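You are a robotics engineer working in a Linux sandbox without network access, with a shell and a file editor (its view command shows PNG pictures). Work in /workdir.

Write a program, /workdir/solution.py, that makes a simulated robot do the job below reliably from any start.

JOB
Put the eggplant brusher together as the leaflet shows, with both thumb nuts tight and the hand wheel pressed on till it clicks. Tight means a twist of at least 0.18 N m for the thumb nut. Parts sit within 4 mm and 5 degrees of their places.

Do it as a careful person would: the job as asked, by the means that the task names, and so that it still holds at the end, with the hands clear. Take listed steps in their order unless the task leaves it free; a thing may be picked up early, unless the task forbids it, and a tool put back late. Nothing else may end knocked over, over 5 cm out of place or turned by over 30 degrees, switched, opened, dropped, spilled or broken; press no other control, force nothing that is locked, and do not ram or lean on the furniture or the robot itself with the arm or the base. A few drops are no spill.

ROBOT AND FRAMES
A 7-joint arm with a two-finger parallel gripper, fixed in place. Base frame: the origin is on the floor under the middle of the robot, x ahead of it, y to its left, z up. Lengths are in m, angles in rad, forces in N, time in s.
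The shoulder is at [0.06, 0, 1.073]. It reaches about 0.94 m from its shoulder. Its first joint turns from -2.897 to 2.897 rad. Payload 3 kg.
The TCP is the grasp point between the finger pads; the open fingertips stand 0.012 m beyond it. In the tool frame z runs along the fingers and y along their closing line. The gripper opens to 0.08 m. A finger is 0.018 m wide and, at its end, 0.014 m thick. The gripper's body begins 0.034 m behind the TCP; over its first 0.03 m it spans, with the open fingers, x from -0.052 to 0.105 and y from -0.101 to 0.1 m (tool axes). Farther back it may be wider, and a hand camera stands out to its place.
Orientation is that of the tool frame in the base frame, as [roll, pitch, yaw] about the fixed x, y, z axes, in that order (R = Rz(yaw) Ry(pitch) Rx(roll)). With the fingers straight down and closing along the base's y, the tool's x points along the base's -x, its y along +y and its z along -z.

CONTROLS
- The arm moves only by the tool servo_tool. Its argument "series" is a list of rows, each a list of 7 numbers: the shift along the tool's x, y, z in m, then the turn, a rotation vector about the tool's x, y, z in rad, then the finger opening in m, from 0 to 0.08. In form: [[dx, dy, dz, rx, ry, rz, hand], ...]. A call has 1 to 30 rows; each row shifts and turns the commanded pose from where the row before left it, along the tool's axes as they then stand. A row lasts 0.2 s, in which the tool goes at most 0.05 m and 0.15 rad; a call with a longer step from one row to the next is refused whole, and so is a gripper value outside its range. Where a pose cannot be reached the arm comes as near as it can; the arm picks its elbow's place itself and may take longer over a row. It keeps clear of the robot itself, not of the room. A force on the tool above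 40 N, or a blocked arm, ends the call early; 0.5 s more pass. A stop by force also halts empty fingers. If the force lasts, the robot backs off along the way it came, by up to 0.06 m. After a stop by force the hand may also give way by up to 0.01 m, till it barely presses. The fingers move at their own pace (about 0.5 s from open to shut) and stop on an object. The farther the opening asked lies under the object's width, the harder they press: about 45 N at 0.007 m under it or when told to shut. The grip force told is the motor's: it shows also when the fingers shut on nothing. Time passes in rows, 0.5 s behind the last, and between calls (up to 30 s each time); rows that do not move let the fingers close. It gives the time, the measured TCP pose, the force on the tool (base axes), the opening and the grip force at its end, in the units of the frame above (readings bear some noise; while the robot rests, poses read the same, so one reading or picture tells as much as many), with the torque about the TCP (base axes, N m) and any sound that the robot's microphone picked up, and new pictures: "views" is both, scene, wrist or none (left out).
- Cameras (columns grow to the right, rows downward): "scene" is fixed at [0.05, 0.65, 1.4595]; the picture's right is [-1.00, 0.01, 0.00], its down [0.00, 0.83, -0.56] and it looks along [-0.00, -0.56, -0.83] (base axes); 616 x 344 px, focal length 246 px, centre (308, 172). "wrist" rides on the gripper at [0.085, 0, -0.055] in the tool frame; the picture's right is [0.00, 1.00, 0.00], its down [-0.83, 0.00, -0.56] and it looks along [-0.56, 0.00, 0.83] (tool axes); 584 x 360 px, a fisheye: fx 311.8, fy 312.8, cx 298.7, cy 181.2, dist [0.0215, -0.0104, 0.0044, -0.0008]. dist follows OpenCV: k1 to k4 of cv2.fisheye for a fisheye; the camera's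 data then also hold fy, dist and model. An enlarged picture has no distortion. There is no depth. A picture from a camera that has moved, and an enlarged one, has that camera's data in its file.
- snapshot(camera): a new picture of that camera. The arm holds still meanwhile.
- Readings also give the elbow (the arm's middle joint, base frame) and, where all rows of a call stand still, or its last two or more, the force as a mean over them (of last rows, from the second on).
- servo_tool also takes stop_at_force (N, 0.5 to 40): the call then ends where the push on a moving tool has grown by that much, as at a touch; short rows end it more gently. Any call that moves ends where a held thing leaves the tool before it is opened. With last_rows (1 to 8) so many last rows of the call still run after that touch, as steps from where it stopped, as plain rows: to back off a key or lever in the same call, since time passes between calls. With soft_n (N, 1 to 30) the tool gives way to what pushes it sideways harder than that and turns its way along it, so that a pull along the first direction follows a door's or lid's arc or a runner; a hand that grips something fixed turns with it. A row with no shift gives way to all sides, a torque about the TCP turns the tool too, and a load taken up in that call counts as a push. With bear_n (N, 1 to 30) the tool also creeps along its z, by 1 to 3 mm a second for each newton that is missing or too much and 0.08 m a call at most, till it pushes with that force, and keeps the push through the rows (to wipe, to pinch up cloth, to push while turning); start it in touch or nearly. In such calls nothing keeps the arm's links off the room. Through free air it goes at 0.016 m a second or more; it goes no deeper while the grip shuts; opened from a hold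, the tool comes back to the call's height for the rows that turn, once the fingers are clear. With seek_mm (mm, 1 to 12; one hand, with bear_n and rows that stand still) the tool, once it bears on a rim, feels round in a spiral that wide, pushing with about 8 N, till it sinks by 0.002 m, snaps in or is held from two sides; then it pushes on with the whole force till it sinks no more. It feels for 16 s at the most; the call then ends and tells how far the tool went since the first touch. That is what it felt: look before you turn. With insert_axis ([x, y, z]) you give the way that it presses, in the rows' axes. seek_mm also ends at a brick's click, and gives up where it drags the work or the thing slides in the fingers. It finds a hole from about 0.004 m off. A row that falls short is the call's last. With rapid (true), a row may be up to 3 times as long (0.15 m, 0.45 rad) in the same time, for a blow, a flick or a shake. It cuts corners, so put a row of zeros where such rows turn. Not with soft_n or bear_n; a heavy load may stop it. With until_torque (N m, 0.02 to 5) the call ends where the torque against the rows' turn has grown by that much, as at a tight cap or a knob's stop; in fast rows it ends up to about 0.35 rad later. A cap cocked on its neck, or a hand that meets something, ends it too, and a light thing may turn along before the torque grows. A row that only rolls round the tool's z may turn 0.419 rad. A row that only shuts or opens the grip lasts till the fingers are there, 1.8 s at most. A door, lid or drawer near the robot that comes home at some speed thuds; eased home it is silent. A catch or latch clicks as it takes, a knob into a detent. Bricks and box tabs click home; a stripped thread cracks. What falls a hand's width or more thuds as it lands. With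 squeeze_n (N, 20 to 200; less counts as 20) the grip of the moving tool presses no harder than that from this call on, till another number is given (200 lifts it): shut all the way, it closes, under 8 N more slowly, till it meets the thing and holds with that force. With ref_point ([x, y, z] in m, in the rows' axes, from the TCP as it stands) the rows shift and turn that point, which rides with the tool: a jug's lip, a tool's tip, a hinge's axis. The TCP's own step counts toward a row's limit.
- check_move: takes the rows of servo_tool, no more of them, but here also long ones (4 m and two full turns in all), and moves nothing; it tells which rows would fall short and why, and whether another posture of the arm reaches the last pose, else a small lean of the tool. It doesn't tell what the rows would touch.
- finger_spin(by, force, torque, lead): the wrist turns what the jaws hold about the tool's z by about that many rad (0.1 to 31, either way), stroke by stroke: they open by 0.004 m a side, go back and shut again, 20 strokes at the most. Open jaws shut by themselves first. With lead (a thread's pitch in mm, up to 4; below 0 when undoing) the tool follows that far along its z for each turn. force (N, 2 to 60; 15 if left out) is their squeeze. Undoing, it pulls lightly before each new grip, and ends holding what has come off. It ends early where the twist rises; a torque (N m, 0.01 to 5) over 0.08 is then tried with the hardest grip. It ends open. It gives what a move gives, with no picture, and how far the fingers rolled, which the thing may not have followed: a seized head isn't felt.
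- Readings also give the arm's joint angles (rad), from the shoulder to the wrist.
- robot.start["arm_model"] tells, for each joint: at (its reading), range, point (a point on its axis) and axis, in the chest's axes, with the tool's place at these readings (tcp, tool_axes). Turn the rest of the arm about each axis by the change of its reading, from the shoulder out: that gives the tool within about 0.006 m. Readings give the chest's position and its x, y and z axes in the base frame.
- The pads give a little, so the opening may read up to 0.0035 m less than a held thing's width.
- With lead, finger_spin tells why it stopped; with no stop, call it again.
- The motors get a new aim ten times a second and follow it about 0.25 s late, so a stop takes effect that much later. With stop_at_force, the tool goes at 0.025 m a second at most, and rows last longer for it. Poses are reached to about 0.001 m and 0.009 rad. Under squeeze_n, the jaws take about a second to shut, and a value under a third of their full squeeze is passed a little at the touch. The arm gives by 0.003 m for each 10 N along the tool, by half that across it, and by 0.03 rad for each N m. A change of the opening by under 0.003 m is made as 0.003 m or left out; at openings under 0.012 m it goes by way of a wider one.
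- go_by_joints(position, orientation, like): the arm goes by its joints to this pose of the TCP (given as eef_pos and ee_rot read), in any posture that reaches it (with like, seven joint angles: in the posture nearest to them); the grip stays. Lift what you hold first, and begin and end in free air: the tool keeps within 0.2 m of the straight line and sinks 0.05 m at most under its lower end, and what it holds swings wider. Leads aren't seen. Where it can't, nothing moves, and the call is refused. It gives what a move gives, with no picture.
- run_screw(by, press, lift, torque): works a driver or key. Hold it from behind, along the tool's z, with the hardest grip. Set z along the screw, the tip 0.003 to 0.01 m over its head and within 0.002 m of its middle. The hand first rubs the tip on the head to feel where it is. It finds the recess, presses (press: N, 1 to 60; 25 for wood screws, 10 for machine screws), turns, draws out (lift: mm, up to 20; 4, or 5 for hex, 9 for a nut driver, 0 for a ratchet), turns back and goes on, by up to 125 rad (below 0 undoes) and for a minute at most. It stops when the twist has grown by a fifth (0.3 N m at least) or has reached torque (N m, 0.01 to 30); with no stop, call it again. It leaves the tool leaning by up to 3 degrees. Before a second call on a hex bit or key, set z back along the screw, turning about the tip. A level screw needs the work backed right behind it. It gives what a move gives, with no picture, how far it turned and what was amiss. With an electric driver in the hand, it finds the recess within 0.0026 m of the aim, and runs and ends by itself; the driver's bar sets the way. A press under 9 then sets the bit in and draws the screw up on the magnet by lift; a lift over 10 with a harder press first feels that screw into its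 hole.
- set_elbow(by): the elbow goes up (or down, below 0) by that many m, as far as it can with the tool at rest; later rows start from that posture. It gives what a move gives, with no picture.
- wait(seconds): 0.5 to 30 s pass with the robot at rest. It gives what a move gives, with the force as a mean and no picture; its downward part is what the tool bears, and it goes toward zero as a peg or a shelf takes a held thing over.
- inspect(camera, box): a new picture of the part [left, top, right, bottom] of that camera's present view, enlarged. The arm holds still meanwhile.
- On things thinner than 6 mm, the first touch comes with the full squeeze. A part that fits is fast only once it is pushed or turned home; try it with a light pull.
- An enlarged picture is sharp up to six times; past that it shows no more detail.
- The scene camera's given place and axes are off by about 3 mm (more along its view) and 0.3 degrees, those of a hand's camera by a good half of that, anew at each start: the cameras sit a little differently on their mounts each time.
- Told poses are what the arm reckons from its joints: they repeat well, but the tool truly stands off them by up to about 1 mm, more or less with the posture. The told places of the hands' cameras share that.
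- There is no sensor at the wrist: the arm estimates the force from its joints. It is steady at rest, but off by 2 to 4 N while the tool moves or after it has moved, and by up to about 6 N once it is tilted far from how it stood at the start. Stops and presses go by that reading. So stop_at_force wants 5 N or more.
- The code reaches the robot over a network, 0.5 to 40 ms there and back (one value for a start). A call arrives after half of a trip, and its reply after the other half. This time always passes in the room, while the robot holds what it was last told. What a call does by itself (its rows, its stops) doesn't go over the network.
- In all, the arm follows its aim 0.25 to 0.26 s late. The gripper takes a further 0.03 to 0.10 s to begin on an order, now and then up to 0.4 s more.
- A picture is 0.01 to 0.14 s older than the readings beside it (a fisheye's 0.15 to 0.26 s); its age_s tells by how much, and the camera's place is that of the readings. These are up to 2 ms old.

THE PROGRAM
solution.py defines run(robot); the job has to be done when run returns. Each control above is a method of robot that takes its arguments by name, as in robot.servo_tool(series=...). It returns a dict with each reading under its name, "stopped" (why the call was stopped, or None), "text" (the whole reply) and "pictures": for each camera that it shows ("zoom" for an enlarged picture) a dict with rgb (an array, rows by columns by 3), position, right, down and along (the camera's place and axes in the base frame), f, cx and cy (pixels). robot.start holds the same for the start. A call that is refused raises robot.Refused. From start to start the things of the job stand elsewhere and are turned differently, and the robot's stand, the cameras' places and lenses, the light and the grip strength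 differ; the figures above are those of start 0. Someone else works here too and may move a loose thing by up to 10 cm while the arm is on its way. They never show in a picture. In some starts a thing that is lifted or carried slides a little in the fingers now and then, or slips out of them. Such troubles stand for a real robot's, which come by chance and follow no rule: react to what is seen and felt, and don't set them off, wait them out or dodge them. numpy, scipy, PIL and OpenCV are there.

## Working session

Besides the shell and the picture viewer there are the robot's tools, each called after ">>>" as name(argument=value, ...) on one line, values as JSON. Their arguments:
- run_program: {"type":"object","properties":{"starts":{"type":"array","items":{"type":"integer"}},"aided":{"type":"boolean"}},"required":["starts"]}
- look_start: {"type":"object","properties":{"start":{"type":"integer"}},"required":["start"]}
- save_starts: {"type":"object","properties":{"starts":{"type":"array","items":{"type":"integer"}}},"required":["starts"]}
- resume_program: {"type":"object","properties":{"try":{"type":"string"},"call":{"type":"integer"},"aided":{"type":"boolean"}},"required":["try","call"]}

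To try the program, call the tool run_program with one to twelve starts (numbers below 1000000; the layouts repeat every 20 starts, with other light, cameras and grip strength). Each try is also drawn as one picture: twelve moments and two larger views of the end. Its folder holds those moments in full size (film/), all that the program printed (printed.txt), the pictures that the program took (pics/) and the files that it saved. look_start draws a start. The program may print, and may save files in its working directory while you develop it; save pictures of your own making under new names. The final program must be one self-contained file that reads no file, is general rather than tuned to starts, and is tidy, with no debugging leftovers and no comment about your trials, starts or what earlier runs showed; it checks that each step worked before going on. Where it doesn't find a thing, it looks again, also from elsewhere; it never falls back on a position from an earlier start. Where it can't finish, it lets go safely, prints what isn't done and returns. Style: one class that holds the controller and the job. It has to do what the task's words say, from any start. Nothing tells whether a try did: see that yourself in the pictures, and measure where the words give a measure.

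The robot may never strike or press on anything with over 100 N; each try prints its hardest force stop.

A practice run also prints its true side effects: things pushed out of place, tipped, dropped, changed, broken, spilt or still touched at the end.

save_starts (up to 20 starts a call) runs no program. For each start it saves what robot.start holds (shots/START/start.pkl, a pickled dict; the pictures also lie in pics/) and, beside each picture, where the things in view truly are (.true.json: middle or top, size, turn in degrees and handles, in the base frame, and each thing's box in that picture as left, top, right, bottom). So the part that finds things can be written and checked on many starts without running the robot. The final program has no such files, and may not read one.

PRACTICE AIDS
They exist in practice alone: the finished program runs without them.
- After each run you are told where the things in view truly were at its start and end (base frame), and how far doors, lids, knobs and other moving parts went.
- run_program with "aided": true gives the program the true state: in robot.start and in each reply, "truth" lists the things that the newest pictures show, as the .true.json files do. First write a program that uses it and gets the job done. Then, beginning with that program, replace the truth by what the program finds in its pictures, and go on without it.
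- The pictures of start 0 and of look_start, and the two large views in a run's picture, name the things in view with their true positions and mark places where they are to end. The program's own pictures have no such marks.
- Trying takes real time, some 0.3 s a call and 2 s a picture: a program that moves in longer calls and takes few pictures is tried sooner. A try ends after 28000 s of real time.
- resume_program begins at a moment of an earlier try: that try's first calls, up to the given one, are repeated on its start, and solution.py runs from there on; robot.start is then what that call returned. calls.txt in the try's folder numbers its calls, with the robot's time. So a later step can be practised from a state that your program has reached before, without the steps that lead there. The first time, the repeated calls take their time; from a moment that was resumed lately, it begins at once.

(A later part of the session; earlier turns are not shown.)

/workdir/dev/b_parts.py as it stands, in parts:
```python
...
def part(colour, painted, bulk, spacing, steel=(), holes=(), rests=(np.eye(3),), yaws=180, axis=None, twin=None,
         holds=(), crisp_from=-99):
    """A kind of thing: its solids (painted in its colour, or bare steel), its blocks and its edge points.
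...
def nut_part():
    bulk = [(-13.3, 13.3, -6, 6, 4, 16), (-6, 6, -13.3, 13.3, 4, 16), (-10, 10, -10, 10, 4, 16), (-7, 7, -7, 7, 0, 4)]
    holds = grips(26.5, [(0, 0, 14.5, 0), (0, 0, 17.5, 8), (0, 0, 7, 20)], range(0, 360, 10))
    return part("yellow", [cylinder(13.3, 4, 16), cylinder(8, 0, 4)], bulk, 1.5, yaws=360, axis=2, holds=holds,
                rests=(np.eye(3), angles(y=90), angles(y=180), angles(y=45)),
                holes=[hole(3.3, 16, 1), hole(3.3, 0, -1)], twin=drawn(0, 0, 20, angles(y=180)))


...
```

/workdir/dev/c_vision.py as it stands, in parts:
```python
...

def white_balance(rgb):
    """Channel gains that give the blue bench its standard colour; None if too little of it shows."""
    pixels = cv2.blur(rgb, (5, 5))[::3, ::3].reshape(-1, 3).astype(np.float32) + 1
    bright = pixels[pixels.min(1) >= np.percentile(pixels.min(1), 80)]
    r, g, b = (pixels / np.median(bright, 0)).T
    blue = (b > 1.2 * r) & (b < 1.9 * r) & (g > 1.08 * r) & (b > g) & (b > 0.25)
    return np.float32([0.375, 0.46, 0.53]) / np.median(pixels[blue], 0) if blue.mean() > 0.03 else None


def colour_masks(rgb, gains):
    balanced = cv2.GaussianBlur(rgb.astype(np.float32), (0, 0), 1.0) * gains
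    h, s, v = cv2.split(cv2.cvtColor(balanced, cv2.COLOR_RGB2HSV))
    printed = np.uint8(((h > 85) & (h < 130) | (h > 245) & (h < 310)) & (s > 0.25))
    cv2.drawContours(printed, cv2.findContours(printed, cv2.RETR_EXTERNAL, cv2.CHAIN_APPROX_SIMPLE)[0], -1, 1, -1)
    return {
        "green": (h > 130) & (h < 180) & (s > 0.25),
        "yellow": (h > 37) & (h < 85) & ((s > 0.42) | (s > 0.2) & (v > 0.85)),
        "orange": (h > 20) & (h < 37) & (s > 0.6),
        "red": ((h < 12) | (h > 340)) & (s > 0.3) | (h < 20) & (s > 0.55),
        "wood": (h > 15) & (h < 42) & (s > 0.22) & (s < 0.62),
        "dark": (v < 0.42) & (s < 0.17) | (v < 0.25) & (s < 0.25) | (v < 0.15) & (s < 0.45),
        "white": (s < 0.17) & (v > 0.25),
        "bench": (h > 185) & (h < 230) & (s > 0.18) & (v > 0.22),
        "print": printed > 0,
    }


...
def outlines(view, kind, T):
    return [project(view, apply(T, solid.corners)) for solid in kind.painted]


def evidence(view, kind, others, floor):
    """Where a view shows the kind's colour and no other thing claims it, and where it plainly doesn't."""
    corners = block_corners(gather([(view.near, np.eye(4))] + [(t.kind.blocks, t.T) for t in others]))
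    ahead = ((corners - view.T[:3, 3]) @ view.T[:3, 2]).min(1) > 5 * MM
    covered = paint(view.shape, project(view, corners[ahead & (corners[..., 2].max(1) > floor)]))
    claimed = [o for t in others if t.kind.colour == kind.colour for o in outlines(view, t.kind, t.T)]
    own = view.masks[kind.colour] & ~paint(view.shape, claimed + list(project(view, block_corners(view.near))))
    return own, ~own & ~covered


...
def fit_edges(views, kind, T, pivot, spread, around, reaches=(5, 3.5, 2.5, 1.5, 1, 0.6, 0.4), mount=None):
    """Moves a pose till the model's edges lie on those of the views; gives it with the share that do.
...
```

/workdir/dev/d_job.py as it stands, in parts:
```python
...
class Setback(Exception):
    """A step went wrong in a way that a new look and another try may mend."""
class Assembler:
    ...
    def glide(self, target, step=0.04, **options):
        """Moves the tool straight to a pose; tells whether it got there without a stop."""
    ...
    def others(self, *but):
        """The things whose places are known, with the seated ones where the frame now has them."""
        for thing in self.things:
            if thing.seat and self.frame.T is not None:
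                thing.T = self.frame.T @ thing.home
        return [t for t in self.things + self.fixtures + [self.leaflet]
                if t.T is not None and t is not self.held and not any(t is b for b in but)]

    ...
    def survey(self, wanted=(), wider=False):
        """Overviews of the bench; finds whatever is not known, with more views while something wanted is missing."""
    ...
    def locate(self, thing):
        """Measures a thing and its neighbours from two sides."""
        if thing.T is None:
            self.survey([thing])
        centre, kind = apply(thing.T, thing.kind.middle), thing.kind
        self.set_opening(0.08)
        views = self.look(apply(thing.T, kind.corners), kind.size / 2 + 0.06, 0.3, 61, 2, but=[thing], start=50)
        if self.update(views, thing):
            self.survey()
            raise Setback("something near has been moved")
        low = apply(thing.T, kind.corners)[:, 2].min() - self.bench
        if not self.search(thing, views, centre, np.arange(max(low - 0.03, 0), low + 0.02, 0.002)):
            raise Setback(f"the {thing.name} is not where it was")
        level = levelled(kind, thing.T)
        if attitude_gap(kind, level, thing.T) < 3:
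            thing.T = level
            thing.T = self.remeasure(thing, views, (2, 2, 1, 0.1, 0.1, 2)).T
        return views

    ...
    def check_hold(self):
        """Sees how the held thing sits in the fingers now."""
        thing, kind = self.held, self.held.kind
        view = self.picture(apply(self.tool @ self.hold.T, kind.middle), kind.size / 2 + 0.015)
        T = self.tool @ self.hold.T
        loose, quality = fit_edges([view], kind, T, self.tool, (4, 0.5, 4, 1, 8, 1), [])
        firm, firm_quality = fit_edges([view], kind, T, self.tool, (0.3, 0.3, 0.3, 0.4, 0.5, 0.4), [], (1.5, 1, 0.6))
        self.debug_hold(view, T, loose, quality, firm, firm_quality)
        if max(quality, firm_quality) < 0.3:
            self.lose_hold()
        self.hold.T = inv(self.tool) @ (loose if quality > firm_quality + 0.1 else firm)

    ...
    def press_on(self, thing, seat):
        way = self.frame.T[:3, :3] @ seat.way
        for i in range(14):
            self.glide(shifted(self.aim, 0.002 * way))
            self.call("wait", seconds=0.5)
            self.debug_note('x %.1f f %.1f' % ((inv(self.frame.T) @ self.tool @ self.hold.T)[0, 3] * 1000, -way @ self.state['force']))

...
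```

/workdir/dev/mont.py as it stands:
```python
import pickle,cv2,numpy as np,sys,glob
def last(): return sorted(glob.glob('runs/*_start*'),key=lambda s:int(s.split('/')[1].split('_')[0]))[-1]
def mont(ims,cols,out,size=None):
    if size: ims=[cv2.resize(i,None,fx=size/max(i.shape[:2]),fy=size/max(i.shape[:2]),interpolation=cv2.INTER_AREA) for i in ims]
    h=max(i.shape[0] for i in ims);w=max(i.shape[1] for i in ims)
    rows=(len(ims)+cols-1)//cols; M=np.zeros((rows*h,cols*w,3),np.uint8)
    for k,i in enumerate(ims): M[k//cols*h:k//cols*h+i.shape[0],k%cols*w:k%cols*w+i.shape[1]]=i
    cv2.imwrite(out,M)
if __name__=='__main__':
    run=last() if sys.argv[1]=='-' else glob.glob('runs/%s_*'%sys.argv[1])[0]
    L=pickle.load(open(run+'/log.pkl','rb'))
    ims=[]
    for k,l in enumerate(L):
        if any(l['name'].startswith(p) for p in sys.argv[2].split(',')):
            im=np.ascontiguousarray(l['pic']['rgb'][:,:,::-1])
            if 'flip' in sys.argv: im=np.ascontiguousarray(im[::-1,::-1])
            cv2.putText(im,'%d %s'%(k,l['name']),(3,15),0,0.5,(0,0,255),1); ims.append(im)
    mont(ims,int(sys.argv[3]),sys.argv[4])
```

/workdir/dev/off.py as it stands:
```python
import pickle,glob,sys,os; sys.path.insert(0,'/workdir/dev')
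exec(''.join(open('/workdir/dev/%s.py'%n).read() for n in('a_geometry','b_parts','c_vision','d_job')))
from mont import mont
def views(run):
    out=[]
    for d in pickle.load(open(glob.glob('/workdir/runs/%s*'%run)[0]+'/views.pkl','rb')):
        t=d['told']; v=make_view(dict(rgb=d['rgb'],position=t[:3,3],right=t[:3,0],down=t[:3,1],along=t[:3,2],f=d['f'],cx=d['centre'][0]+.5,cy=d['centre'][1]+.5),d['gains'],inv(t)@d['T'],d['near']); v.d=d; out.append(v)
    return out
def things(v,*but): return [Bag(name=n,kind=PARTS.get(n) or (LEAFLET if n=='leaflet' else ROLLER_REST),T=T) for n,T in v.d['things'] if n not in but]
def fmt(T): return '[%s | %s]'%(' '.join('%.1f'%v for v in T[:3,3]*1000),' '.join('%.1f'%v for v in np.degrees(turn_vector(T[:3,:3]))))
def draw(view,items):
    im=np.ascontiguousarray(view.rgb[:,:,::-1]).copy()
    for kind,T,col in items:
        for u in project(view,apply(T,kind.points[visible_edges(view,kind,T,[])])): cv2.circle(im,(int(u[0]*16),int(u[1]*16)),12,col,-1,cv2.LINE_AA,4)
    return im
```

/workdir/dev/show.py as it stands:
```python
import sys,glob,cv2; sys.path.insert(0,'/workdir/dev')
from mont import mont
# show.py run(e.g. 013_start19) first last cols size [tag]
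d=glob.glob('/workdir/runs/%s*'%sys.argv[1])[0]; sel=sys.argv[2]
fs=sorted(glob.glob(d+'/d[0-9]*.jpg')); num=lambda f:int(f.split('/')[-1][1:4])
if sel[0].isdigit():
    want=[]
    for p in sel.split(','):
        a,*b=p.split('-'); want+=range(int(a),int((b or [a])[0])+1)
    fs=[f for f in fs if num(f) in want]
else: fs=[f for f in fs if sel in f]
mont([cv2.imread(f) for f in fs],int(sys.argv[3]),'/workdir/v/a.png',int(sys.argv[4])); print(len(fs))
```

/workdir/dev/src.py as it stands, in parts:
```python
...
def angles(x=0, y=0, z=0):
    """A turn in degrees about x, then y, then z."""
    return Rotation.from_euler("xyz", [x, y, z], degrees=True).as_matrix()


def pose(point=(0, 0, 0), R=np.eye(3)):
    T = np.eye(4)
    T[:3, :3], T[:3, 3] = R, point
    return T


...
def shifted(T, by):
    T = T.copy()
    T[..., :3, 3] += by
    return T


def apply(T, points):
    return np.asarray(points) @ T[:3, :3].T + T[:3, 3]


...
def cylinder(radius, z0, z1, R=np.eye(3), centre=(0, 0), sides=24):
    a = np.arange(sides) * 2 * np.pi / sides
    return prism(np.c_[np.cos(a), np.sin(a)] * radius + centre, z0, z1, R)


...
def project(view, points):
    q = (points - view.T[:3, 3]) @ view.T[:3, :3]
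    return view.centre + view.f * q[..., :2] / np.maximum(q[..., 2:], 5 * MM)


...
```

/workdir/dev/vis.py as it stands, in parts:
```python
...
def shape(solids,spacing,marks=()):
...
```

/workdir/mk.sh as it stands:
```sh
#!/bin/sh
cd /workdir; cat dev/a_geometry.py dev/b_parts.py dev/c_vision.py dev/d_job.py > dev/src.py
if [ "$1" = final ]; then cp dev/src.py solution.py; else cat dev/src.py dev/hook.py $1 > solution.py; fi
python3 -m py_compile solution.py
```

```bash
cd /workdir && cut -c1-260 runs/017_start0/log.txt
```

```text
find_frame #0-3 0.5s 
calibrate #3-22 2.2s bench 0.7413 mount [0.9 -1.9 -2.2 | 0.1 -0.1 -0.0] err [-0.1  0.5  1.3]
survey #22-32 7.4s fra:[0.2 0.2 1.3] gua:[-0.2  1.3  0.9] boa:[-0.3  0.6 -6.8] whe:[0.4 0.9 1.6] dri:[-0.4  0.4 -0.4] sho:[-0.6  0.8  0.6] pan:[-1.   1.3  2.4] kee:[ 0.5  0.6 -0.6] kee:[0.  0.8 0.3] nut:[-0.   0.2  1.8] nut:[1.3 0.9 1. ] pac:[-0.4 -0.3  1.3] p
locate #32-39 0.7s pan tilt 0.0 z -1.0 err [-0.6  1.2  0.3]
plan_seat #39-39 0.2s pan cost 8 lean 0 at [ 0. 44. 20.] margin 6.0/4.0
  there [0.1 0.3 0.0 | -0.0 -0.1 0.1] q0.95 f0.92 seen 0.98
  there [-0.1 0.1 -0.0 | -0.0 -0.0 0.1] q0.79 f0.74 seen 0.89
  hold gap 2.3 loose [3.2 0.1 -0.4 | 0.4 1.3 0.2] q0.62 firm [0.0 0.1 0.0 | 0.0 -0.1 0.2] q0.46
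pick #39-53 0.2s 
  frame [-0.1 0.0 0.1 | -0.0 0.0 -0.0] q0.80 f0.65 seen 0.56
  frame [-0.1 -0.0 0.1 | -0.0 0.0 -0.0] q0.69 f0.31 seen 0.50
  hold gap 2.3 loose [1.5 0.1 0.3 | -0.6 2.3 0.0] q0.44 firm [-0.1 0.1 -0.0 | -0.0 0.0 -0.0] q0.33
  insert short 8.0 force [0.0, 0.4, 2.7]
insert #53-64 0.3s 
locate #67-74 0.6s drive brush tilt 0.0 z 28.0 err [-1.   0.2  0.4]
plan_seat #74-74 0.5s drive brush cost 2 lean 0 at [0. 0. 3.] margin 4.0/4.0
  there [-0.2 0.4 0.1 | -0.0 -0.0 -0.1] q0.87 f0.87 seen 1.00
  there [0.2 -0.1 0.3 | 0.0 0.1 0.1] q0.89 f0.88 seen 0.93
  hold gap 41.2 loose [0.1 0.5 -0.5 | -0.0 0.2 0.1] q0.88 firm [0.0 0.5 -0.3 | -0.0 0.3 0.1] q0.91
pick #74-88 0.2s 
  frame [-0.0 0.3 -0.1 | -0.0 0.0 0.0] q0.70 f0.39 seen 0.36
  frame [0.1 -0.1 0.0 | -0.0 0.0 -0.0] q0.66 f0.40 seen 0.37
  hold gap 41.2 loose [0.1 -0.3 -0.5 | 0.0 -0.6 -0.1] q0.90 firm [0.1 -0.3 -0.2 | 0.0 -0.3 -0.1] q0.93
  insert short 0.4 force [1.0, -1.5, 1.8]
insert #88-99 0.3s 
locate #102-109 0.7s short brush tilt 0.0 z 28.2 err [-1.2  1.2  0.5]
plan_seat #109-109 0.6s short brush cost 15 lean 0 at [0. 0. 3.] margin 6.0/1.8
  there [0.4 -0.5 0.1 | 0.0 -0.0 -0.1] q0.85 f0.76 seen 1.00
  there [-0.2 0.1 0.2 | -0.0 -0.0 0.1] q0.79 f0.79 seen 0.92
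  hold gap 40.9 loose [0.0 0.1 -0.7 | -0.0 -0.5 0.0] q0.85 firm [-0.0 0.1 -0.3 | -0.0 -0.4 0.0] q0.88
pick #109-123 0.2s 
  frame [-0.0 0.1 0.0 | -0.0 0.0 0.0] q0.82 f0.24 seen 0.26
  frame [0.1 0.3 0.1 | -0.0 0.0 0.0] q0.82 f0.29 seen 0.28
  hold gap 40.9 loose [-0.3 0.4 -0.8 | -0.0 0.0 0.0] q0.82 firm [-0.1 0.3 -0.3 | -0.0 0.2 0.1] q0.81
  insert short 0.6 force [0.1, -0.9, 3.8]
insert #123-134 0.3s 
plan_seat #137-137 0.6s keeper cost 15 lean 2 at [ 0.  0. 19.] margin 6.0/4.0
plan_seat #137-137 0.5s keeper cost 15 lean 1 at [ 0.  0. 16.] margin 4.0/4.0
  denied nut {'score': -0.0, 'filled': -0.52, 'quality': 0.41, 'seen': 1.26, 'denied': 1.0}
survey #144-154 2.0s fra:[-0.2  0.8  1.4] gua:[-0.3  1.2  0.9] boa:[-0.4  0.4 -7.1] whe:[0.1 0.6 1.4] kee:[ 0.1  0.3 -0.2] kee:[-0.2  0.7  0. ] nut:[-0.1  0.   1.6] nut:[1.3 0.9 0.4] pac:[-0.6  0.  -0.3] pac:[-0.1  0.   0.2]
locate #137-154 SETBACK something near has been moved
recover #154-154 0.0s 
plan_seat #154-154 0.5s keeper cost 15 lean 2 at [ 0.  0. 19.] margin 6.0/4.0
plan_seat #154-154 0.5s keeper cost 13 lean 1 at [ 0.  0. 16.] margin 4.0/4.0
  denied nut {'score': 0.01, 'filled': -0.51, 'quality': 0.44, 'seen': 1.22, 'denied': 1.0}
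survey #161-171 1.9s fra:[-0.2  1.   1.4] gua:[-0.3  1.4  0.9] boa:[-0.2  0.7 -7.4] whe:[0.1 0.8 1.3] kee:[0.3 0.5 0. ] kee:[-0.   0.9  0.1] nut:[-0.1  0.1  1.5] nut:[1.6 0.8 0.2] pac:[-0.4  0.5 -0.3] pac:[-0.   0.4  0.1]
locate #154-171 SETBACK something near has been moved
recover #171-171 0.0s 
plan_seat #171-171 0.4s keeper cost 15 lean 2 at [ 0.  0. 19.] margin 6.0/4.0
plan_seat #171-171 0.3s keeper cost 11 lean 1 at [ 0.  0. 16.] margin 6.0/4.0
  denied nut {'score': -0.01, 'filled': -0.51, 'quality': 0.39, 'seen': 1.23, 'denied': 1.0}
survey #178-188 2.1s fra:[-0.   1.   1.3] gua:[-0.4  1.3  0.7] boa:[-0.2  0.5 -7.5] whe:[0.2 0.5 0.9] kee:[0.3 0.5 0. ] kee:[0.  0.9 0.1] nut:[-0.1  0.   1.2] nut:[ 1.7  0.8 -0.3] pac:[-0.4  0.5 -0.3] pac:[0.1 0.4 0.1]
locate #171-188 SETBACK something near has been moved
recover #188-188 0.0s 
plan_seat #188-188 0.5s keeper cost 15 lean 2 at [ 0.  0. 19.] margin 6.0/4.0
plan_seat #188-188 0.5s keeper cost 11 lean 1 at [ 0.  0. 16.] margin 6.0/4.0
  denied nut {'score': 0.01, 'filled': -0.48, 'quality': 0.39, 'seen': 1.21, 'denied': 1.0}
survey #195-205 2.1s fra:[-0.1  1.   1.3] gua:[-0.3  1.3  0.7] boa:[-0.2  0.6 -7.6] whe:[0.2 0.6 0.9] kee:[ 0.3  0.5 -0. ] kee:[-0.1  0.9  0.1] nut:[-0.1  0.1  1.2] nut:[1.5 0.8 0.7] pac:[-0.5  0.4 -0.3] pac:[-0.1  0.3  0.1]
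locate #188-205 SETBACK something near has been moved
recover #205-205 0.0s 
plan_seat #205-205 0.5s keeper cost 15 lean 2 at [ 0.  0. 19.] margin 6.0/4.0
plan_seat #205-205 0.5s keeper cost 11 lean 1 at [ 0.  0. 16.] margin 6.0/4.0
  denied nut {'score': -0.0, 'filled': -0.5, 'quality': 0.39, 'seen': 1.24, 'denied': 1.0}
survey #212-222 1.7s fra:[-0.2  1.   1.2] gua:[-0.4  1.3  0.7] boa:[-0.3  0.5 -7.7] whe:[-0.   0.5  0.7] kee:[ 0.2  0.4 -0. ] kee:[-0.1  0.9  0.1] nut:[-0.2  0.1  1. ] nut:[ 1.6  0.8 -0. ] pac:[-0.4  0.5 -0.3] pac:[0.  0.3 0. ]
locate #205-222 SETBACK something near has been moved
recover #222-222 0.0s 
plan_seat #222-222 0.4s keeper cost 15 lean 2 at [ 0.  0. 19.] margin 6.0/4.0
plan_seat #222-222 0.4s keeper cost 11 lean 1 at [ 0.  0. 16.] margin 6.0/4.0
  denied nut {'score': 0.02, 'filled': -0.49, 'quality': 0.43, 'seen': 1.25, 'denied': 1.0}
survey #229-239 2.3s fra:[0.  1.1 1.1] gua:[-0.3  1.3  0.4] boa:[-0.1  0.5 -7.8] whe:[0.4 0.6 0.5] kee:[ 0.4  0.7 -0.1] kee:[0.  0.9 0.3] nut:[-0.1  0.   0.8] nut:[ 1.2  0.9 -0.2] pac:[-0.4  0.7 -0.3] pac:[0.  0.4 0.1]
locate #222-239 SETBACK something near has been moved
recover #239-239 0.0s 
plan_seat #239-239 0.6s nut cost 12 lean 6 at [ 0.  0. 18.] margin 6.0/4.0
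plan_seat #239-239 0.6s nut cost 25 lean 5 at [ 0.  0. 18.] margin 6.0/4.0
  denied nut {'score': -0.35, 'filled': -1.0, 'quality': 0.21, 'seen': 1.13, 'denied': 1.0}
survey #246-256 2.2s fra:[-0.1  1.   1.1] gua:[-0.2  1.2  0.5] boa:[-0.2  0.6 -7.9] whe:[0.  0.5 0.8] kee:[ 0.2  0.4 -0.2] kee:[-0.1  0.9  0.1] nut:[-0.2 -0.1  0.8] nut:[1.5 0.7 1.2] pac:[-0.5  0.5 -0.4] pac:[0.  0.3 0. ]
locate #239-256 SETBACK something near has been moved
recover #256-256 0.0s 
plan_seat #256-256 0.5s nut cost 12 lean 6 at [ 0.  0. 18.] margin 6.0/4.0
plan_seat #256-256 0.3s nut cost 16 lean 8 at [ 0.  0. 18.] margin 6.0/4.0
  denied nut {'score': -0.36, 'filled': -1.0, 'quality': 0.19, 'seen': 1.14, 'denied': 1.0}
survey #263-273 2.2s fra:[-0.1  0.9  1.1] gua:[-0.3  1.2  0.3] boa:[-0.2  0.4 -8. ] whe:[-0.   0.4  0.8] kee:[0.5 0.4 0.1] kee:[0.1 0.8 0.6] nut:[-0.2 -0.1  0.8] nut:[1.3 0.7 0.2] pac:[-0.2  0.5 -0.4] pac:[0.2 0.2 0. ]
locate #256-273 SETBACK something near has been moved
recover #273-273 0.0s 
plan_seat #273-273 0.6s nut cost 12 lean 6 at [ 0.  0. 18.] margin 6.0/4.0
plan_seat #273-273 0.4s nut cost 23 lean 7 at [ 0.  0. 18.] margin 6.0/4.0
  denied nut {'score': -0.35, 'filled': -1.0, 'quality': 0.2, 'seen': 1.14, 'denied': 1.0}
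survey #280-290 1.6s fra:[-0.   1.1  1.1] gua:[-0.2  1.4  0.4] boa:[-0.1  0.6 -8. ] whe:[0.1 0.6 0.9] kee:[ 0.4  0.6 -0. ] kee:[-0.   1.   0.4] nut:[-0.1  0.   0.8] nut:[1.6 0.8 0.8] pac:[-0.4  0.6 -0.4] pac:[0.  0.4 0.1]
locate #273-290 SETBACK something near has been moved
recover #290-290 0.0s 
plan_seat #290-290 0.3s nut cost 12 lean 7 at [ 0.  0. 18.] margin 6.0/4.0
plan_seat #290-290 0.2s nut cost 20 lean 8 at [ 0.  0. 18.] margin 4.0/4.0
  denied nut {'score': -0.37, 'filled': -1.0, 'quality': 0.16, 'seen': 1.13, 'denied': 1.0}
survey #297-307 2.0s fra:[-0.1  0.9  1.1] gua:[-0.3  1.2  0.5] boa:[-0.2  0.5 -8.1] whe:[0.2 0.6 1.1] kee:[ 0.3  0.3 -0.2] kee:[-0.2  0.8  0.4] nut:[-0.1 -0.2  0.8] nut:[1.5 0.7 1.2] pac:[-0.4  0.3 -0.5] pac:[0.  0.2 0.1]
locate #290-307 SETBACK something near has been moved
recover #307-307 0.0s 
plan_seat #307-307 0.5s nut cost 12 lean 7 at [ 0.  0. 18.] margin 6.0/4.0
plan_seat #307-307 0.3s nut cost 13 lean 8 at [ 0.  0. 18.] margin 6.0/4.0
  denied nut {'score': -0.37, 'filled': -1.0, 'quality': 0.16, 'seen': 1.12, 'denied': 1.0}
survey #314-324 1.6s fra:[-0.1  1.   1.1] gua:[-0.3  1.3  0.4] boa:[-0.1  0.4 -8.1] whe:[0.4 0.7 1.1] kee:[ 0.3  0.6 -0.4] kee:[-0.   0.9 -0. ] nut:[-0.1 -0.2  0.8] nut:[1.2 0.7 0.1] pac:[-0.6  0.7 -0.5] pac:[-0.1  0.4  0.1]
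locate #307-324 SETBACK something near has been moved
recover #324-324 0.0s 
plan_seat #324-324 0.3s nut cost 12 lean 7 at [ 0.  0. 18.] margin 6.0/4.0
plan_seat #324-324 0.4s nut cost 28 lean 5 at [ 0.  0. 18.] margin 6.0/4.0
  denied nut {'score': -0.34, 'filled': -1.0, 'quality': 0.22, 'seen': 1.1, 'denied': 1.0}
survey #331-341 2.3s fra:[-0.   1.   1.1] gua:[-0.2  1.4  0.5] boa:[-0.1  0.4 -8.1] whe:[0.3 0.6 0.9] kee:[ 0.3  0.5 -0.3] kee:[-0.1  0.9  0.2] nut:[-0.  -0.1  0.8] nut:[1.5 0.7 0.3] pac:[-0.4  0.4 -0.5] pac:[0.  0.1 0. ]
locate #324-341 SETBACK something near has been moved
recover #341-341 0.0s 
locate #341-348 1.1s wheel tilt 0.0 z 34.2 err [-0.2  1.   0.5]
plan_seat #348-348 0.3s wheel cost 0 lean 0 at [9. 0. 2.] margin 6.0/4.0
  there [-0.0 0.2 -0.2 | 0.0 -0.0 0.2] q0.81 f0.93 seen 1.00
  there [0.5 0.2 -0.0 | 0.0 -0.0 0.1] q0.66 f0.77 seen 0.93
  hold gap 52.7 loose [-0.7 0.5 0.1 | -0.0 -0.0 -0.1] q0.70 firm [-0.3 0.4 -0.2 | -0.0 -0.3 0.0] q0.80
pick #348-362 0.2s 
  frame [-0.4 0.5 0.0 | -0.0 -0.0 -0.1] q0.79 f0.00 seen 0.00
  frame [-0.0 0.2 0.2 | -0.0 -0.0 -0.0] q0.63 f0.00 seen 0.00
  hold gap 52.7 loose [-0.2 -0.1 0.2 | 0.0 -0.2 -0.1] q0.65 firm [-0.1 -0.1 0.2 | 0.0 -0.3 -0.0] q0.77
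   #373 servo_tool: heard: snap
  insert short -1.2 force [5.1, -3.0, 0.6]
insert #362-373 0.3s 
  x 106.2 f 9.6
  x 106.2 f 11.8
  x 106.5 f 14.6
  x 106.3 f 18.0
  x 103.7 f 17.8
  x 103.6 f 20.6
  x 101.0 f 19.9
  x 100.6 f 21.7
  x 97.3 f 19.0
  x 94.5 f 17.9
  x 94.3 f 20.9
  x 90.8 f 20.4
  x 89.4 f 20.5
  x 86.0 f 18.3
press_on #373-401 0.1s 
  denied frame {'score': 0.21, 'filled': -0.02, 'quality': 0.35, 'seen': 0.64, 'denied': 1.0}
  denied nut {'score': 0.19, 'filled': -0.28, 'quality': 0.55, 'seen': 1.09, 'denied': 1.0}
   #428 go_by_joints REFUSED it found no way there; nothing moved
   #429 servo_tool: out of reach, approached as far as the arm can: row 16 (row 16: the arm would meet the robot's body; short by 0.029 m and 0.087 rad)
find_frame #412-434 SETBACK the frame is not in sight
survey #411-434 SETBACK the frame is not in sight
locate #404-434 SETBACK the frame is not in sight
recover #434-434 0.0s 
locate #434-441 0.6s guard tilt 0.0 z 6.7 err [-0.7  1.   0.5]
Traceback (most recent call last):
  File "solution.py", line 1349, in run
    try: a.assemble()
         ~~~~~~~~~~^^
  File "solution.py", line 1257, in assemble
    self.fit_part(seat)
    ~~~~~~~~~~~~~^^^^^^
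  File "solution.py", line 1238, in fit_part
    plan = self.plan_seat(thing, seat)
  File "solution.py", line 1318, in new
    try: r=old(self,*a,**k)
           ~~~^^^^^^^^^^^^^
  File "solution.py", line 1120, in plan_seat
    goals = self.frame.T @ seat.poses
            ~~~~~~~~~~~~~^~~~~~~~~~~~
ValueError: matmul: Input operand 0 does not have enough dimensions (has 0, gufunc core with signature (n?,k),(k,m?)->(n?,m?) requires 1)

calls 441 cpu 60
```

```bash
cd /workdir && ls runs/017_start0/d*.jpg | head -45 | sed 's/.*\///' | tr '\n' ' '; python3 dev/show.py 017 4-13 4 400
```

```text
d001_survey.jpg d002_survey.jpg d003_survey.jpg d004_loc_pan.jpg d005_loc_pan.jpg d006_there.jpg d007_there.jpg d008_hold_pan.jpg d009_frame.jpg d010_frame.jpg d011_hold_pan.jpg d012_loc_drive_brush.jpg d013_loc_drive_brush.jpg d014_there.jpg d015_there.jpg d016_hold_drive_brush.jpg d017_frame.jpg d018_frame.jpg d019_hold_drive_brush.jpg d020_loc_short_brush.jpg d021_loc_short_brush.jpg d022_there.jpg d023_there.jpg d024_hold_short_brush.jpg d025_frame.jpg d026_frame.jpg d027_hold_short_brush.jpg d028_survey.jpg d029_survey.jpg d030_survey.jpg d031_survey.jpg d032_survey.jpg d033_survey.jpg d034_survey.jpg d035_survey.jpg d036_survey.jpg d037_survey.jpg d038_survey.jpg d039_survey.jpg d040_survey.jpg d041_survey.jpg d042_survey.jpg d043_survey.jpg d044_survey.jpg d045_survey.jpg 10
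```

View /workdir/v/a.png

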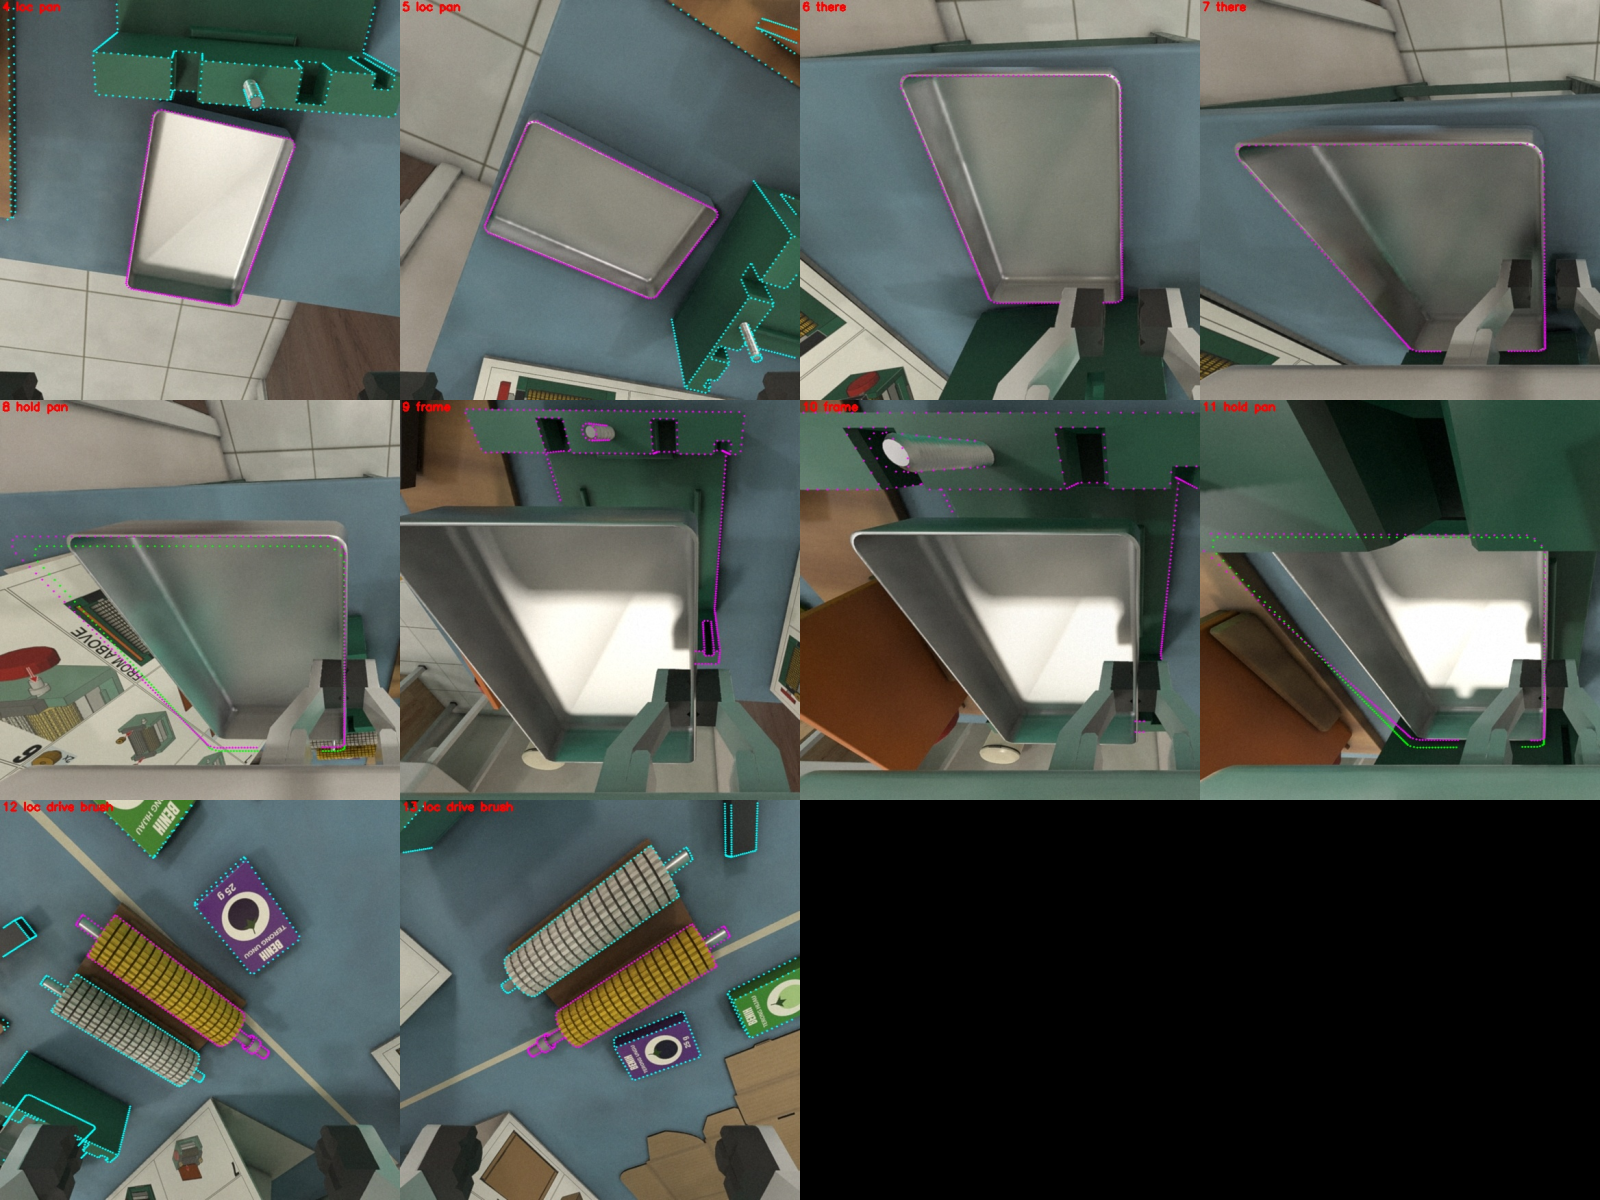

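```bash
cd /workdir && cat > dev/t4.py <<'E'
exec(open('/workdir/dev/off.py').read())
V=views('017')
ims=[]
for v in V:
    if 137<v.d['n']<=144 or 239<v.d['n']<=246:
        im=draw(v,[(t.kind,t.T,(255,0,255)) for t in things(v) if t.name=='nut'])
        m=v.rgb[:,:,::-1].copy(); m[v.masks['yellow']]=(0,0,255)
        ims+=[v.rgb[:,:,::-1].copy(),m]
        b=cv2.GaussianBlur(v.rgb.astype(np.float32),(0,0),1.0)*v.d['gains']; hsv=cv2.cvtColor(b,cv2.COLOR_RGB2HSV)
        for t in things(v):
            if t.name=='nut':
                u=project(v,apply(t.T,np.array([[0.008,0,0.016],[-0.008,0,0.016],[0,0.008,0.016]]))).astype(int)
                print(v.d['n'],[np.round(hsv[y,x],2).tolist() for x,y in u if 0<=x<v.shape[1] and 0<=y<v.shape[0]])
mont(ims,4,'/workdir/v/a.png',400)
E
python3 dev/t4.py
```

```text
141 []
141 [[36.189998626708984, 0.7799999713897705, 0.6800000071525574], [39.040000915527344, 0.7599999904632568, 0.7599999904632568], [35.779998779296875, 0.7799999713897705, 0.6899999976158142]]
144 []
144 [[36.86000061035156, 0.8100000023841858, 0.550000011920929]]
243 [[40.959999084472656, 0.7400000095367432, 0.8999999761581421], [41.18000030517578, 0.7400000095367432, 0.9399999976158142], [40.58000183105469, 0.7400000095367432, 0.8700000047683716]]
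243 []
246 [[39.779998779296875, 0.7699999809265137, 0.5600000023841858], [40.20000076293945, 0.7699999809265137, 0.550000011920929], [39.709999084472656, 0.7699999809265137, 0.550000011920929]]
246 [[25.989999771118164, 0.9900000095367432, 0.47999998927116394], [28.799999237060547, 0.9300000071525574, 0.49000000953674316], [26.530000686645508, 0.9800000190734863, 0.47999998927116394]]
```

View /workdir/v/a.png

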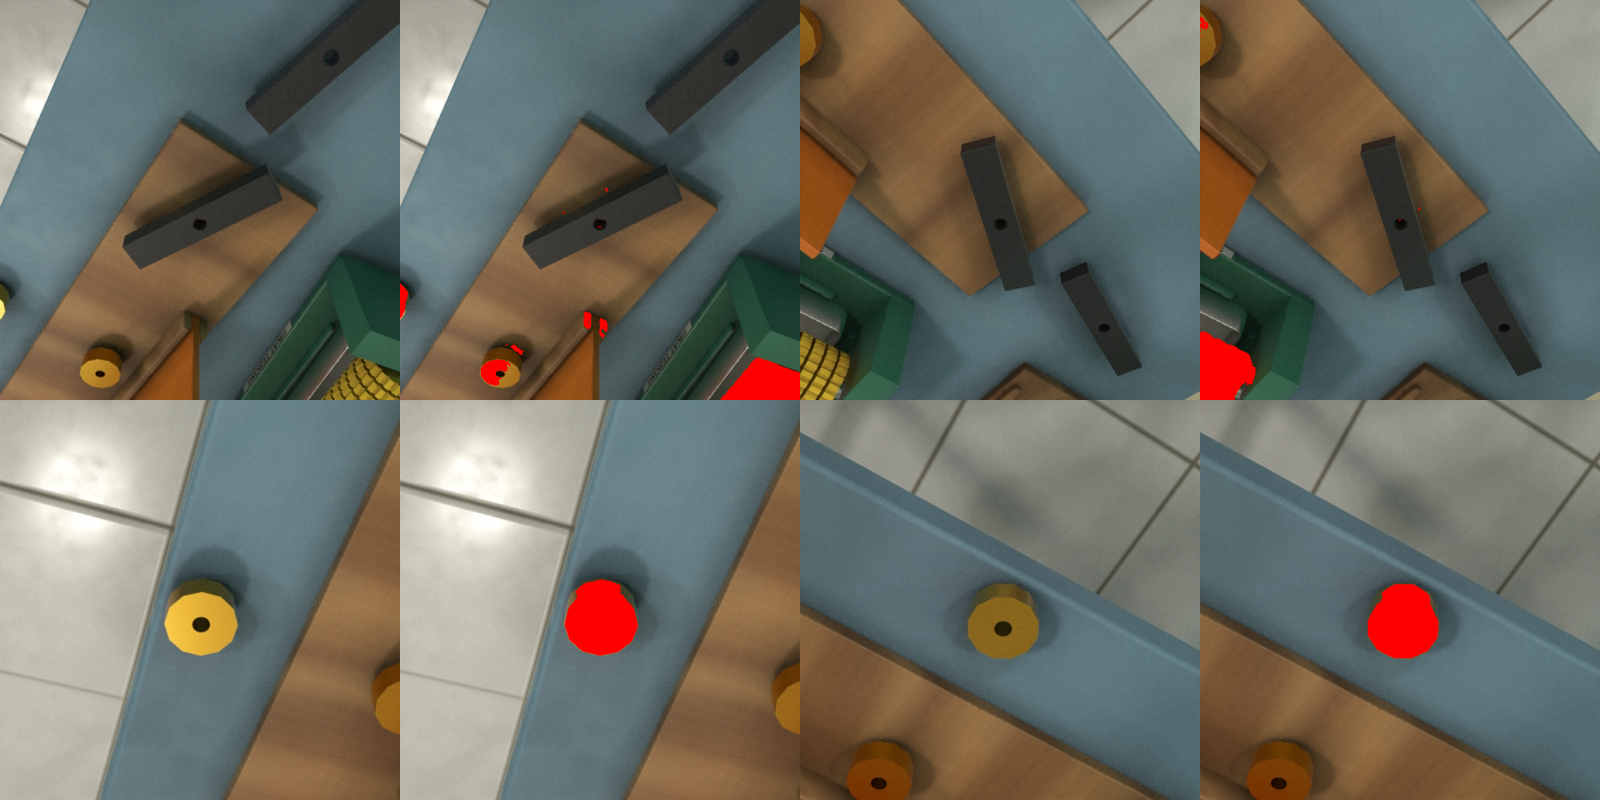

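```bash
cd /workdir && python3 - <<'E'
import re
def sub(f,a,b,n=1):
    s=open(f).read(); assert s.count(a)>=1,(f,a); open(f,'w').write(s.replace(a,b) if n==0 else s.replace(a,b,n))
V='dev/c_vision.py'; P='dev/b_parts.py'; J='dev/d_job.py'
sub(V,'''    return {
        "green": (h > 130) & (h < 180) & (s > 0.25),
        "yellow": (h > 37) & (h < 85) & ((s > 0.42) | (s > 0.2) & (v > 0.85)),
''','''    yellow = (h > 37) & (h < 85) & ((s > 0.42) | (s > 0.2) & (v > 0.85))
    return {
        "green": (h > 130) & (h < 180) & (s > 0.25),
        "yellow": yellow,
        "brass": yellow | (h < 120) & (s > 0.72) & (printed == 0),  # it mirrors what stands beside it
''')
sub(V,'''    claimed = [o for t in others if t.kind.colour == kind.colour for o in outlines(view, t.kind, t.T)]''',
'''    claimed = [o for t in others if t.kind.colour in ALIKE.get(kind.colour, [kind.colour])
               for o in outlines(view, t.kind, t.T)]''')
sub(V,'''def white_balance(rgb):''','''ALIKE = {"brass": ["brass", "yellow", "orange", "red"], "yellow": ["yellow", "brass"]}


def white_balance(rgb):''')
sub(P,'''part("yellow", [cylinder(13.3''','''part("brass", [cylinder(13.3''')
sub(J,'''        loose, quality = fit_edges([view], kind, T, self.tool, (4, 0.5, 4, 1, 8, 1), [])
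        firm, firm_quality = fit_edges([view], kind, T, self.tool, (0.3, 0.3, 0.3, 0.4, 0.5, 0.4), [], (1.5, 1, 0.6))
''','''        around = [(t.kind.blocks, t.T) for t in self.others()]
        sag = 5 * (thing.name == "pan")
        firm, firm_quality = fit_edges([view], kind, T, self.tool, (0.3, 0.3, 0.3, 0.4, 0.5, 0.4), around, (1.5, 1, 0.6))
        loose, quality = max((fit_edges([view], kind, self.tool @ pose(R=angles(x=tip, y=swing)) @ self.hold.T, self.tool,
                                        (4, 0.5, 4, 1 + sag, 8, 1), around)
                              for tip, swing in product({0, sag, -sag}, (0, 8, -8))), key=lambda fit: fit[1])
''')
sub(J,'''            self.survey()
            raise Setback("something near has been moved")
''','''            self.survey()
''')
sub(J,'''        for i in range(14):
            self.glide(shifted(self.aim, 0.002 * way))''','''        for i in range(2):
            self.glide(shifted(self.aim, 0.001 * way))''')
E
./mk.sh
```

```text
(no output)
```

>>> run_program(starts=[0], aided=true)

```text
start 0: the program ran to its end; ended at 273 s after 189 calls; force stops 0; side effects: none; picture: runs/018_start0/film.png
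truly, at the start (base frame, m): brusher frame middle [0.619, 0.464, 0.791], turned -39.0 degrees; dirt pan middle [0.76, 0.333, 0.751], turned -47.0 degrees; drive brush middle [0.412, 0.652, 0.769], turned -38.0 degrees; short brush middle [0.456, 0.597, 0.769], turned -38.0 degrees; bearing keeper middle [0.379, 0.475, 0.75], turned -150.0 degrees; bearing keeper middle [0.446, 0.394, 0.758], turned 15.0 degrees; splash guard middle [0.579, 0.31, 0.79], turned -48.0 degrees; thumb nut middle [0.477, 0.246, 0.748], turned 149.0 degrees; thumb nut middle [0.543, 0.3, 0.756], turned -164.0 degrees; hand wheel middle [0.625, 0.207, 0.775], turned -138.0 degrees; fittings board middle [0.541, 0.306, 0.752], turned -48.0 degrees
truly, at the end (base frame, m): brusher frame middle [0.619, 0.463, 0.791], turned -39.0 degrees; dirt pan middle [0.619, 0.465, 0.761], turned 141.0 degrees; drive brush middle [0.617, 0.428, 0.801], turned -129.0 degrees; short brush middle [0.637, 0.486, 0.801], turned -129.0 degrees; bearing keeper middle [0.687, 0.409, 0.817], turned -38.0 degrees; bearing keeper middle [0.446, 0.394, 0.758], turned 15.0 degrees; splash guard middle [0.579, 0.31, 0.79], turned -48.0 degrees; thumb nut middle [0.477, 0.246, 0.748], turned 149.0 degrees; thumb nut middle [0.543, 0.3, 0.756], turned -164.0 degrees; hand wheel middle [0.625, 0.207, 0.775], turned -138.0 degrees; fittings board middle [0.541, 0.306, 0.752], turned -48.0 degrees; brusher leaflet middle [0.796, 0.642, 0.873], turned -35.0 degrees; roller rest middle [0.429, 0.619, 0.747], turned -38.0 degrees
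truly, parts that move: brown mailer right inner wall turns from 90 (shut) to 0 (open) degrees: -0 at the start, -0 to -0 on the way, -0 at the end; brown mailer right wall top turns from 90 (shut) to 0 (open) degrees: -0 at the start, -0 to -0 on the way, -0 at the end; brown mailer right back ear turns from 90 (shut) to 0 (open) degrees: 0 at the start, 0 to 0 on the way, 0 at the end; brown mailer right outer wall turns from 90 (shut) to 0 (open) degrees: -0 at the start, -0 to -0 on the way, -0 at the end
~~~~~~~^^^^^^^^^^^^^
  File "solution.py", line 1327, in new
    try: r=old(self,*a,**k)
           ~~~^^^^^^^^^^^^^
  File "solution.py", line 1135, in pick
    self.set_opening(plan.width + 2 * plan.margin)
                     ^^^^^^^^^^
AttributeError: 'NoneType' object has no attribute 'width'
```

```bash
cd /workdir && grep -v '^  there\|^  frame' runs/018_start0/log.txt | cut -c1-330 | head -90
```

```text
find_frame #0-3 0.6s 
calibrate #3-22 3.1s bench 0.7412 mount [1.1 -2.3 -2.1 | 0.1 -0.1 -0.1] err [-0.1  0.5  1.2]
survey #22-32 9.7s fra:[0.  0.1 1.2] gua:[-0.3  1.4 -0.5] boa:[-0.4  0.4 -7. ] whe:[0.4 0.7 1.4] dri:[-0.5  0.5 -0.9] sho:[-0.8  0.9  0.3] pan:[-1.6  0.5  2.7] kee:[ 0.5  0.5 -0.8] kee:[ 52.4 110.    8.2] nut:[-0.  -0.1  1. ] nut:[0.9 0.8 0.3] pac:[-0.5 -0.3  1.1] pac:[ 0.2 -0.1  1.1]
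locate #32-39 0.9s pan tilt 0.0 z -1.1 err [-0.6  1.2  0.1]
plan_seat #39-39 0.3s pan cost 7 lean 0 at [ 0. 44. 20.] margin 6.0/4.0
  hold gap 2.5 loose [0.1 0.1 -0.2 | -0.6 -0.5 -0.2] q0.88 firm [0.0 0.1 0.2 | -0.4 -0.4 -0.1] q0.90
pick #39-53 0.6s 
  hold gap 2.5 loose [-2.4 0.1 0.5 | 0.4 -0.0 0.3] q0.87 firm [-0.1 0.2 -0.1 | -0.0 -0.0 0.2] q0.86
  insert short -1.4 force [-1.2, -1.1, 5.5]
insert #53-64 0.6s 
locate #67-74 0.8s drive brush tilt 0.0 z 27.9 err [-1.3  0.2  0.1]
plan_seat #74-74 0.7s drive brush cost 2 lean 0 at [0. 0. 3.] margin 4.0/4.0
  hold gap 41.2 loose [0.2 0.5 -0.8 | 0.0 -0.4 0.1] q0.91 firm [0.1 0.2 0.1 | 0.0 -0.2 0.2] q0.76
pick #74-88 0.4s 
  hold gap 41.2 loose [-0.9 -0.1 0.9 | 0.0 -0.8 -0.1] q0.81 firm [-0.2 -0.1 0.5 | 0.0 -0.4 -0.1] q0.71
  insert short 0.8 force [-2.0, -0.5, 2.8]
insert #88-99 0.4s 
  denied keeper {'score': 0.38, 'filled': 0.16, 'quality': 0.61, 'seen': 0.89, 'denied': 1.0}
survey #109-119 3.0s fra:[-0.1 -0.1  0.9] gua:[-0.2  1.2 -0.4] boa:[-0.4  0.4 -7.1] whe:[0.2 0.7 1.2] sho:[-0.9  0.7  0.2] kee:[ 0.3  0.3 -0.7] kee:[225.7  83.7 -11.5] nut:[-0.1 -0.1  1. ] nut:[0.9 0.8 0.2] pac:[-0.5  0.4 -0.9] pac:[-0.1  0.1  0. ]
locate #102-119 3.9s short brush tilt 0.0 z 27.6 err [-1.   1.1 -0.2]
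plan_seat #119-119 0.5s short brush cost 15 lean 0 at [0. 0. 3.] margin 6.0/1.8
  hold gap 40.9 loose [-0.3 0.6 -0.6 | -0.0 -0.8 -0.1] q0.85 firm [-0.2 0.3 0.0 | -0.0 -0.3 0.1] q0.72
pick #119-133 0.3s 
  hold gap 40.9 loose [0.1 -0.2 -0.1 | 0.0 0.1 -0.0] q0.83 firm [0.0 -0.2 -0.1 | 0.0 0.1 -0.0] q0.86
  insert short 0.8 force [1.0, 1.1, 2.7]
insert #133-144 0.5s 
plan_seat #147-147 0.5s keeper cost 16 lean 3 at [ 0.  0. 19.] margin 6.0/4.0
plan_seat #147-147 1.2s keeper none
locate #147-154 1.2s keeper tilt 0.0 z -1.1 err [-0.8  0.4  0. ]
plan_seat #154-154 0.5s keeper cost 11 lean 0 at [ 0.  0. 16.] margin 4.0/4.0
  hold gap 17.3 loose [-1.4 0.6 0.2 | 0.0 -0.1 -0.1] q0.88 firm [-0.5 0.6 -0.1 | 0.0 -0.1 -0.0] q0.81
pick #154-168 0.4s 
  hold gap 17.3 loose [-0.7 0.0 0.1 | -0.0 -0.0 -0.0] q0.73 firm [-0.4 0.0 -0.1 | 0.0 0.2 -0.1] q0.74
  insert short 4.2 force [1.1, -2.2, 2.7]
insert #168-179 0.4s 
locate #182-189 1.3s keeper tilt 73.3 z 16.2 err [-24.1  55.4 -56.8]
plan_seat #189-189 0.0s keeper none
Traceback (most recent call last):
  File "solution.py", line 1358, in run
    try: a.assemble()
         ~~~~~~~~~~^^
  File "solution.py", line 1266, in assemble
    self.fit_part(seat)
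    ~~~~~~~~~~~~~^^^^^^
  File "solution.py", line 1248, in fit_part
    self.pick(thing, plan)
    ~~~~~~~~~^^^^^^^^^^^^^
  File "solution.py", line 1327, in new
    try: r=old(self,*a,**k)
           ~~~^^^^^^^^^^^^^
  File "solution.py", line 1135, in pick
    self.set_opening(plan.width + 2 * plan.margin)
                     ^^^^^^^^^^
AttributeError: 'NoneType' object has no attribute 'width'

calls 189 cpu 29
```

```bash
cd /workdir && ls runs/018_start0/d*.jpg | sed 's/.*\///' | tr '\n' ' ' | cut -c 300-; python3 dev/show.py 018 1-3,20-22,39-41 3 530
```

```text
d018_frame.jpg d019_hold_drive_brush.jpg d020_survey.jpg d021_survey.jpg d022_survey.jpg d023_loc_short_brush.jpg d024_loc_short_brush.jpg d025_there.jpg d026_there.jpg d027_hold_short_brush.jpg d028_frame.jpg d029_frame.jpg d030_hold_short_brush.jpg d031_loc_keeper.jpg d032_loc_keeper.jpg d033_there.jpg d034_there.jpg d035_hold_keeper.jpg d036_frame.jpg d037_frame.jpg d038_hold_keeper.jpg d039_loc_keeper.jpg d040_loc_keeper.jpg 
8
```

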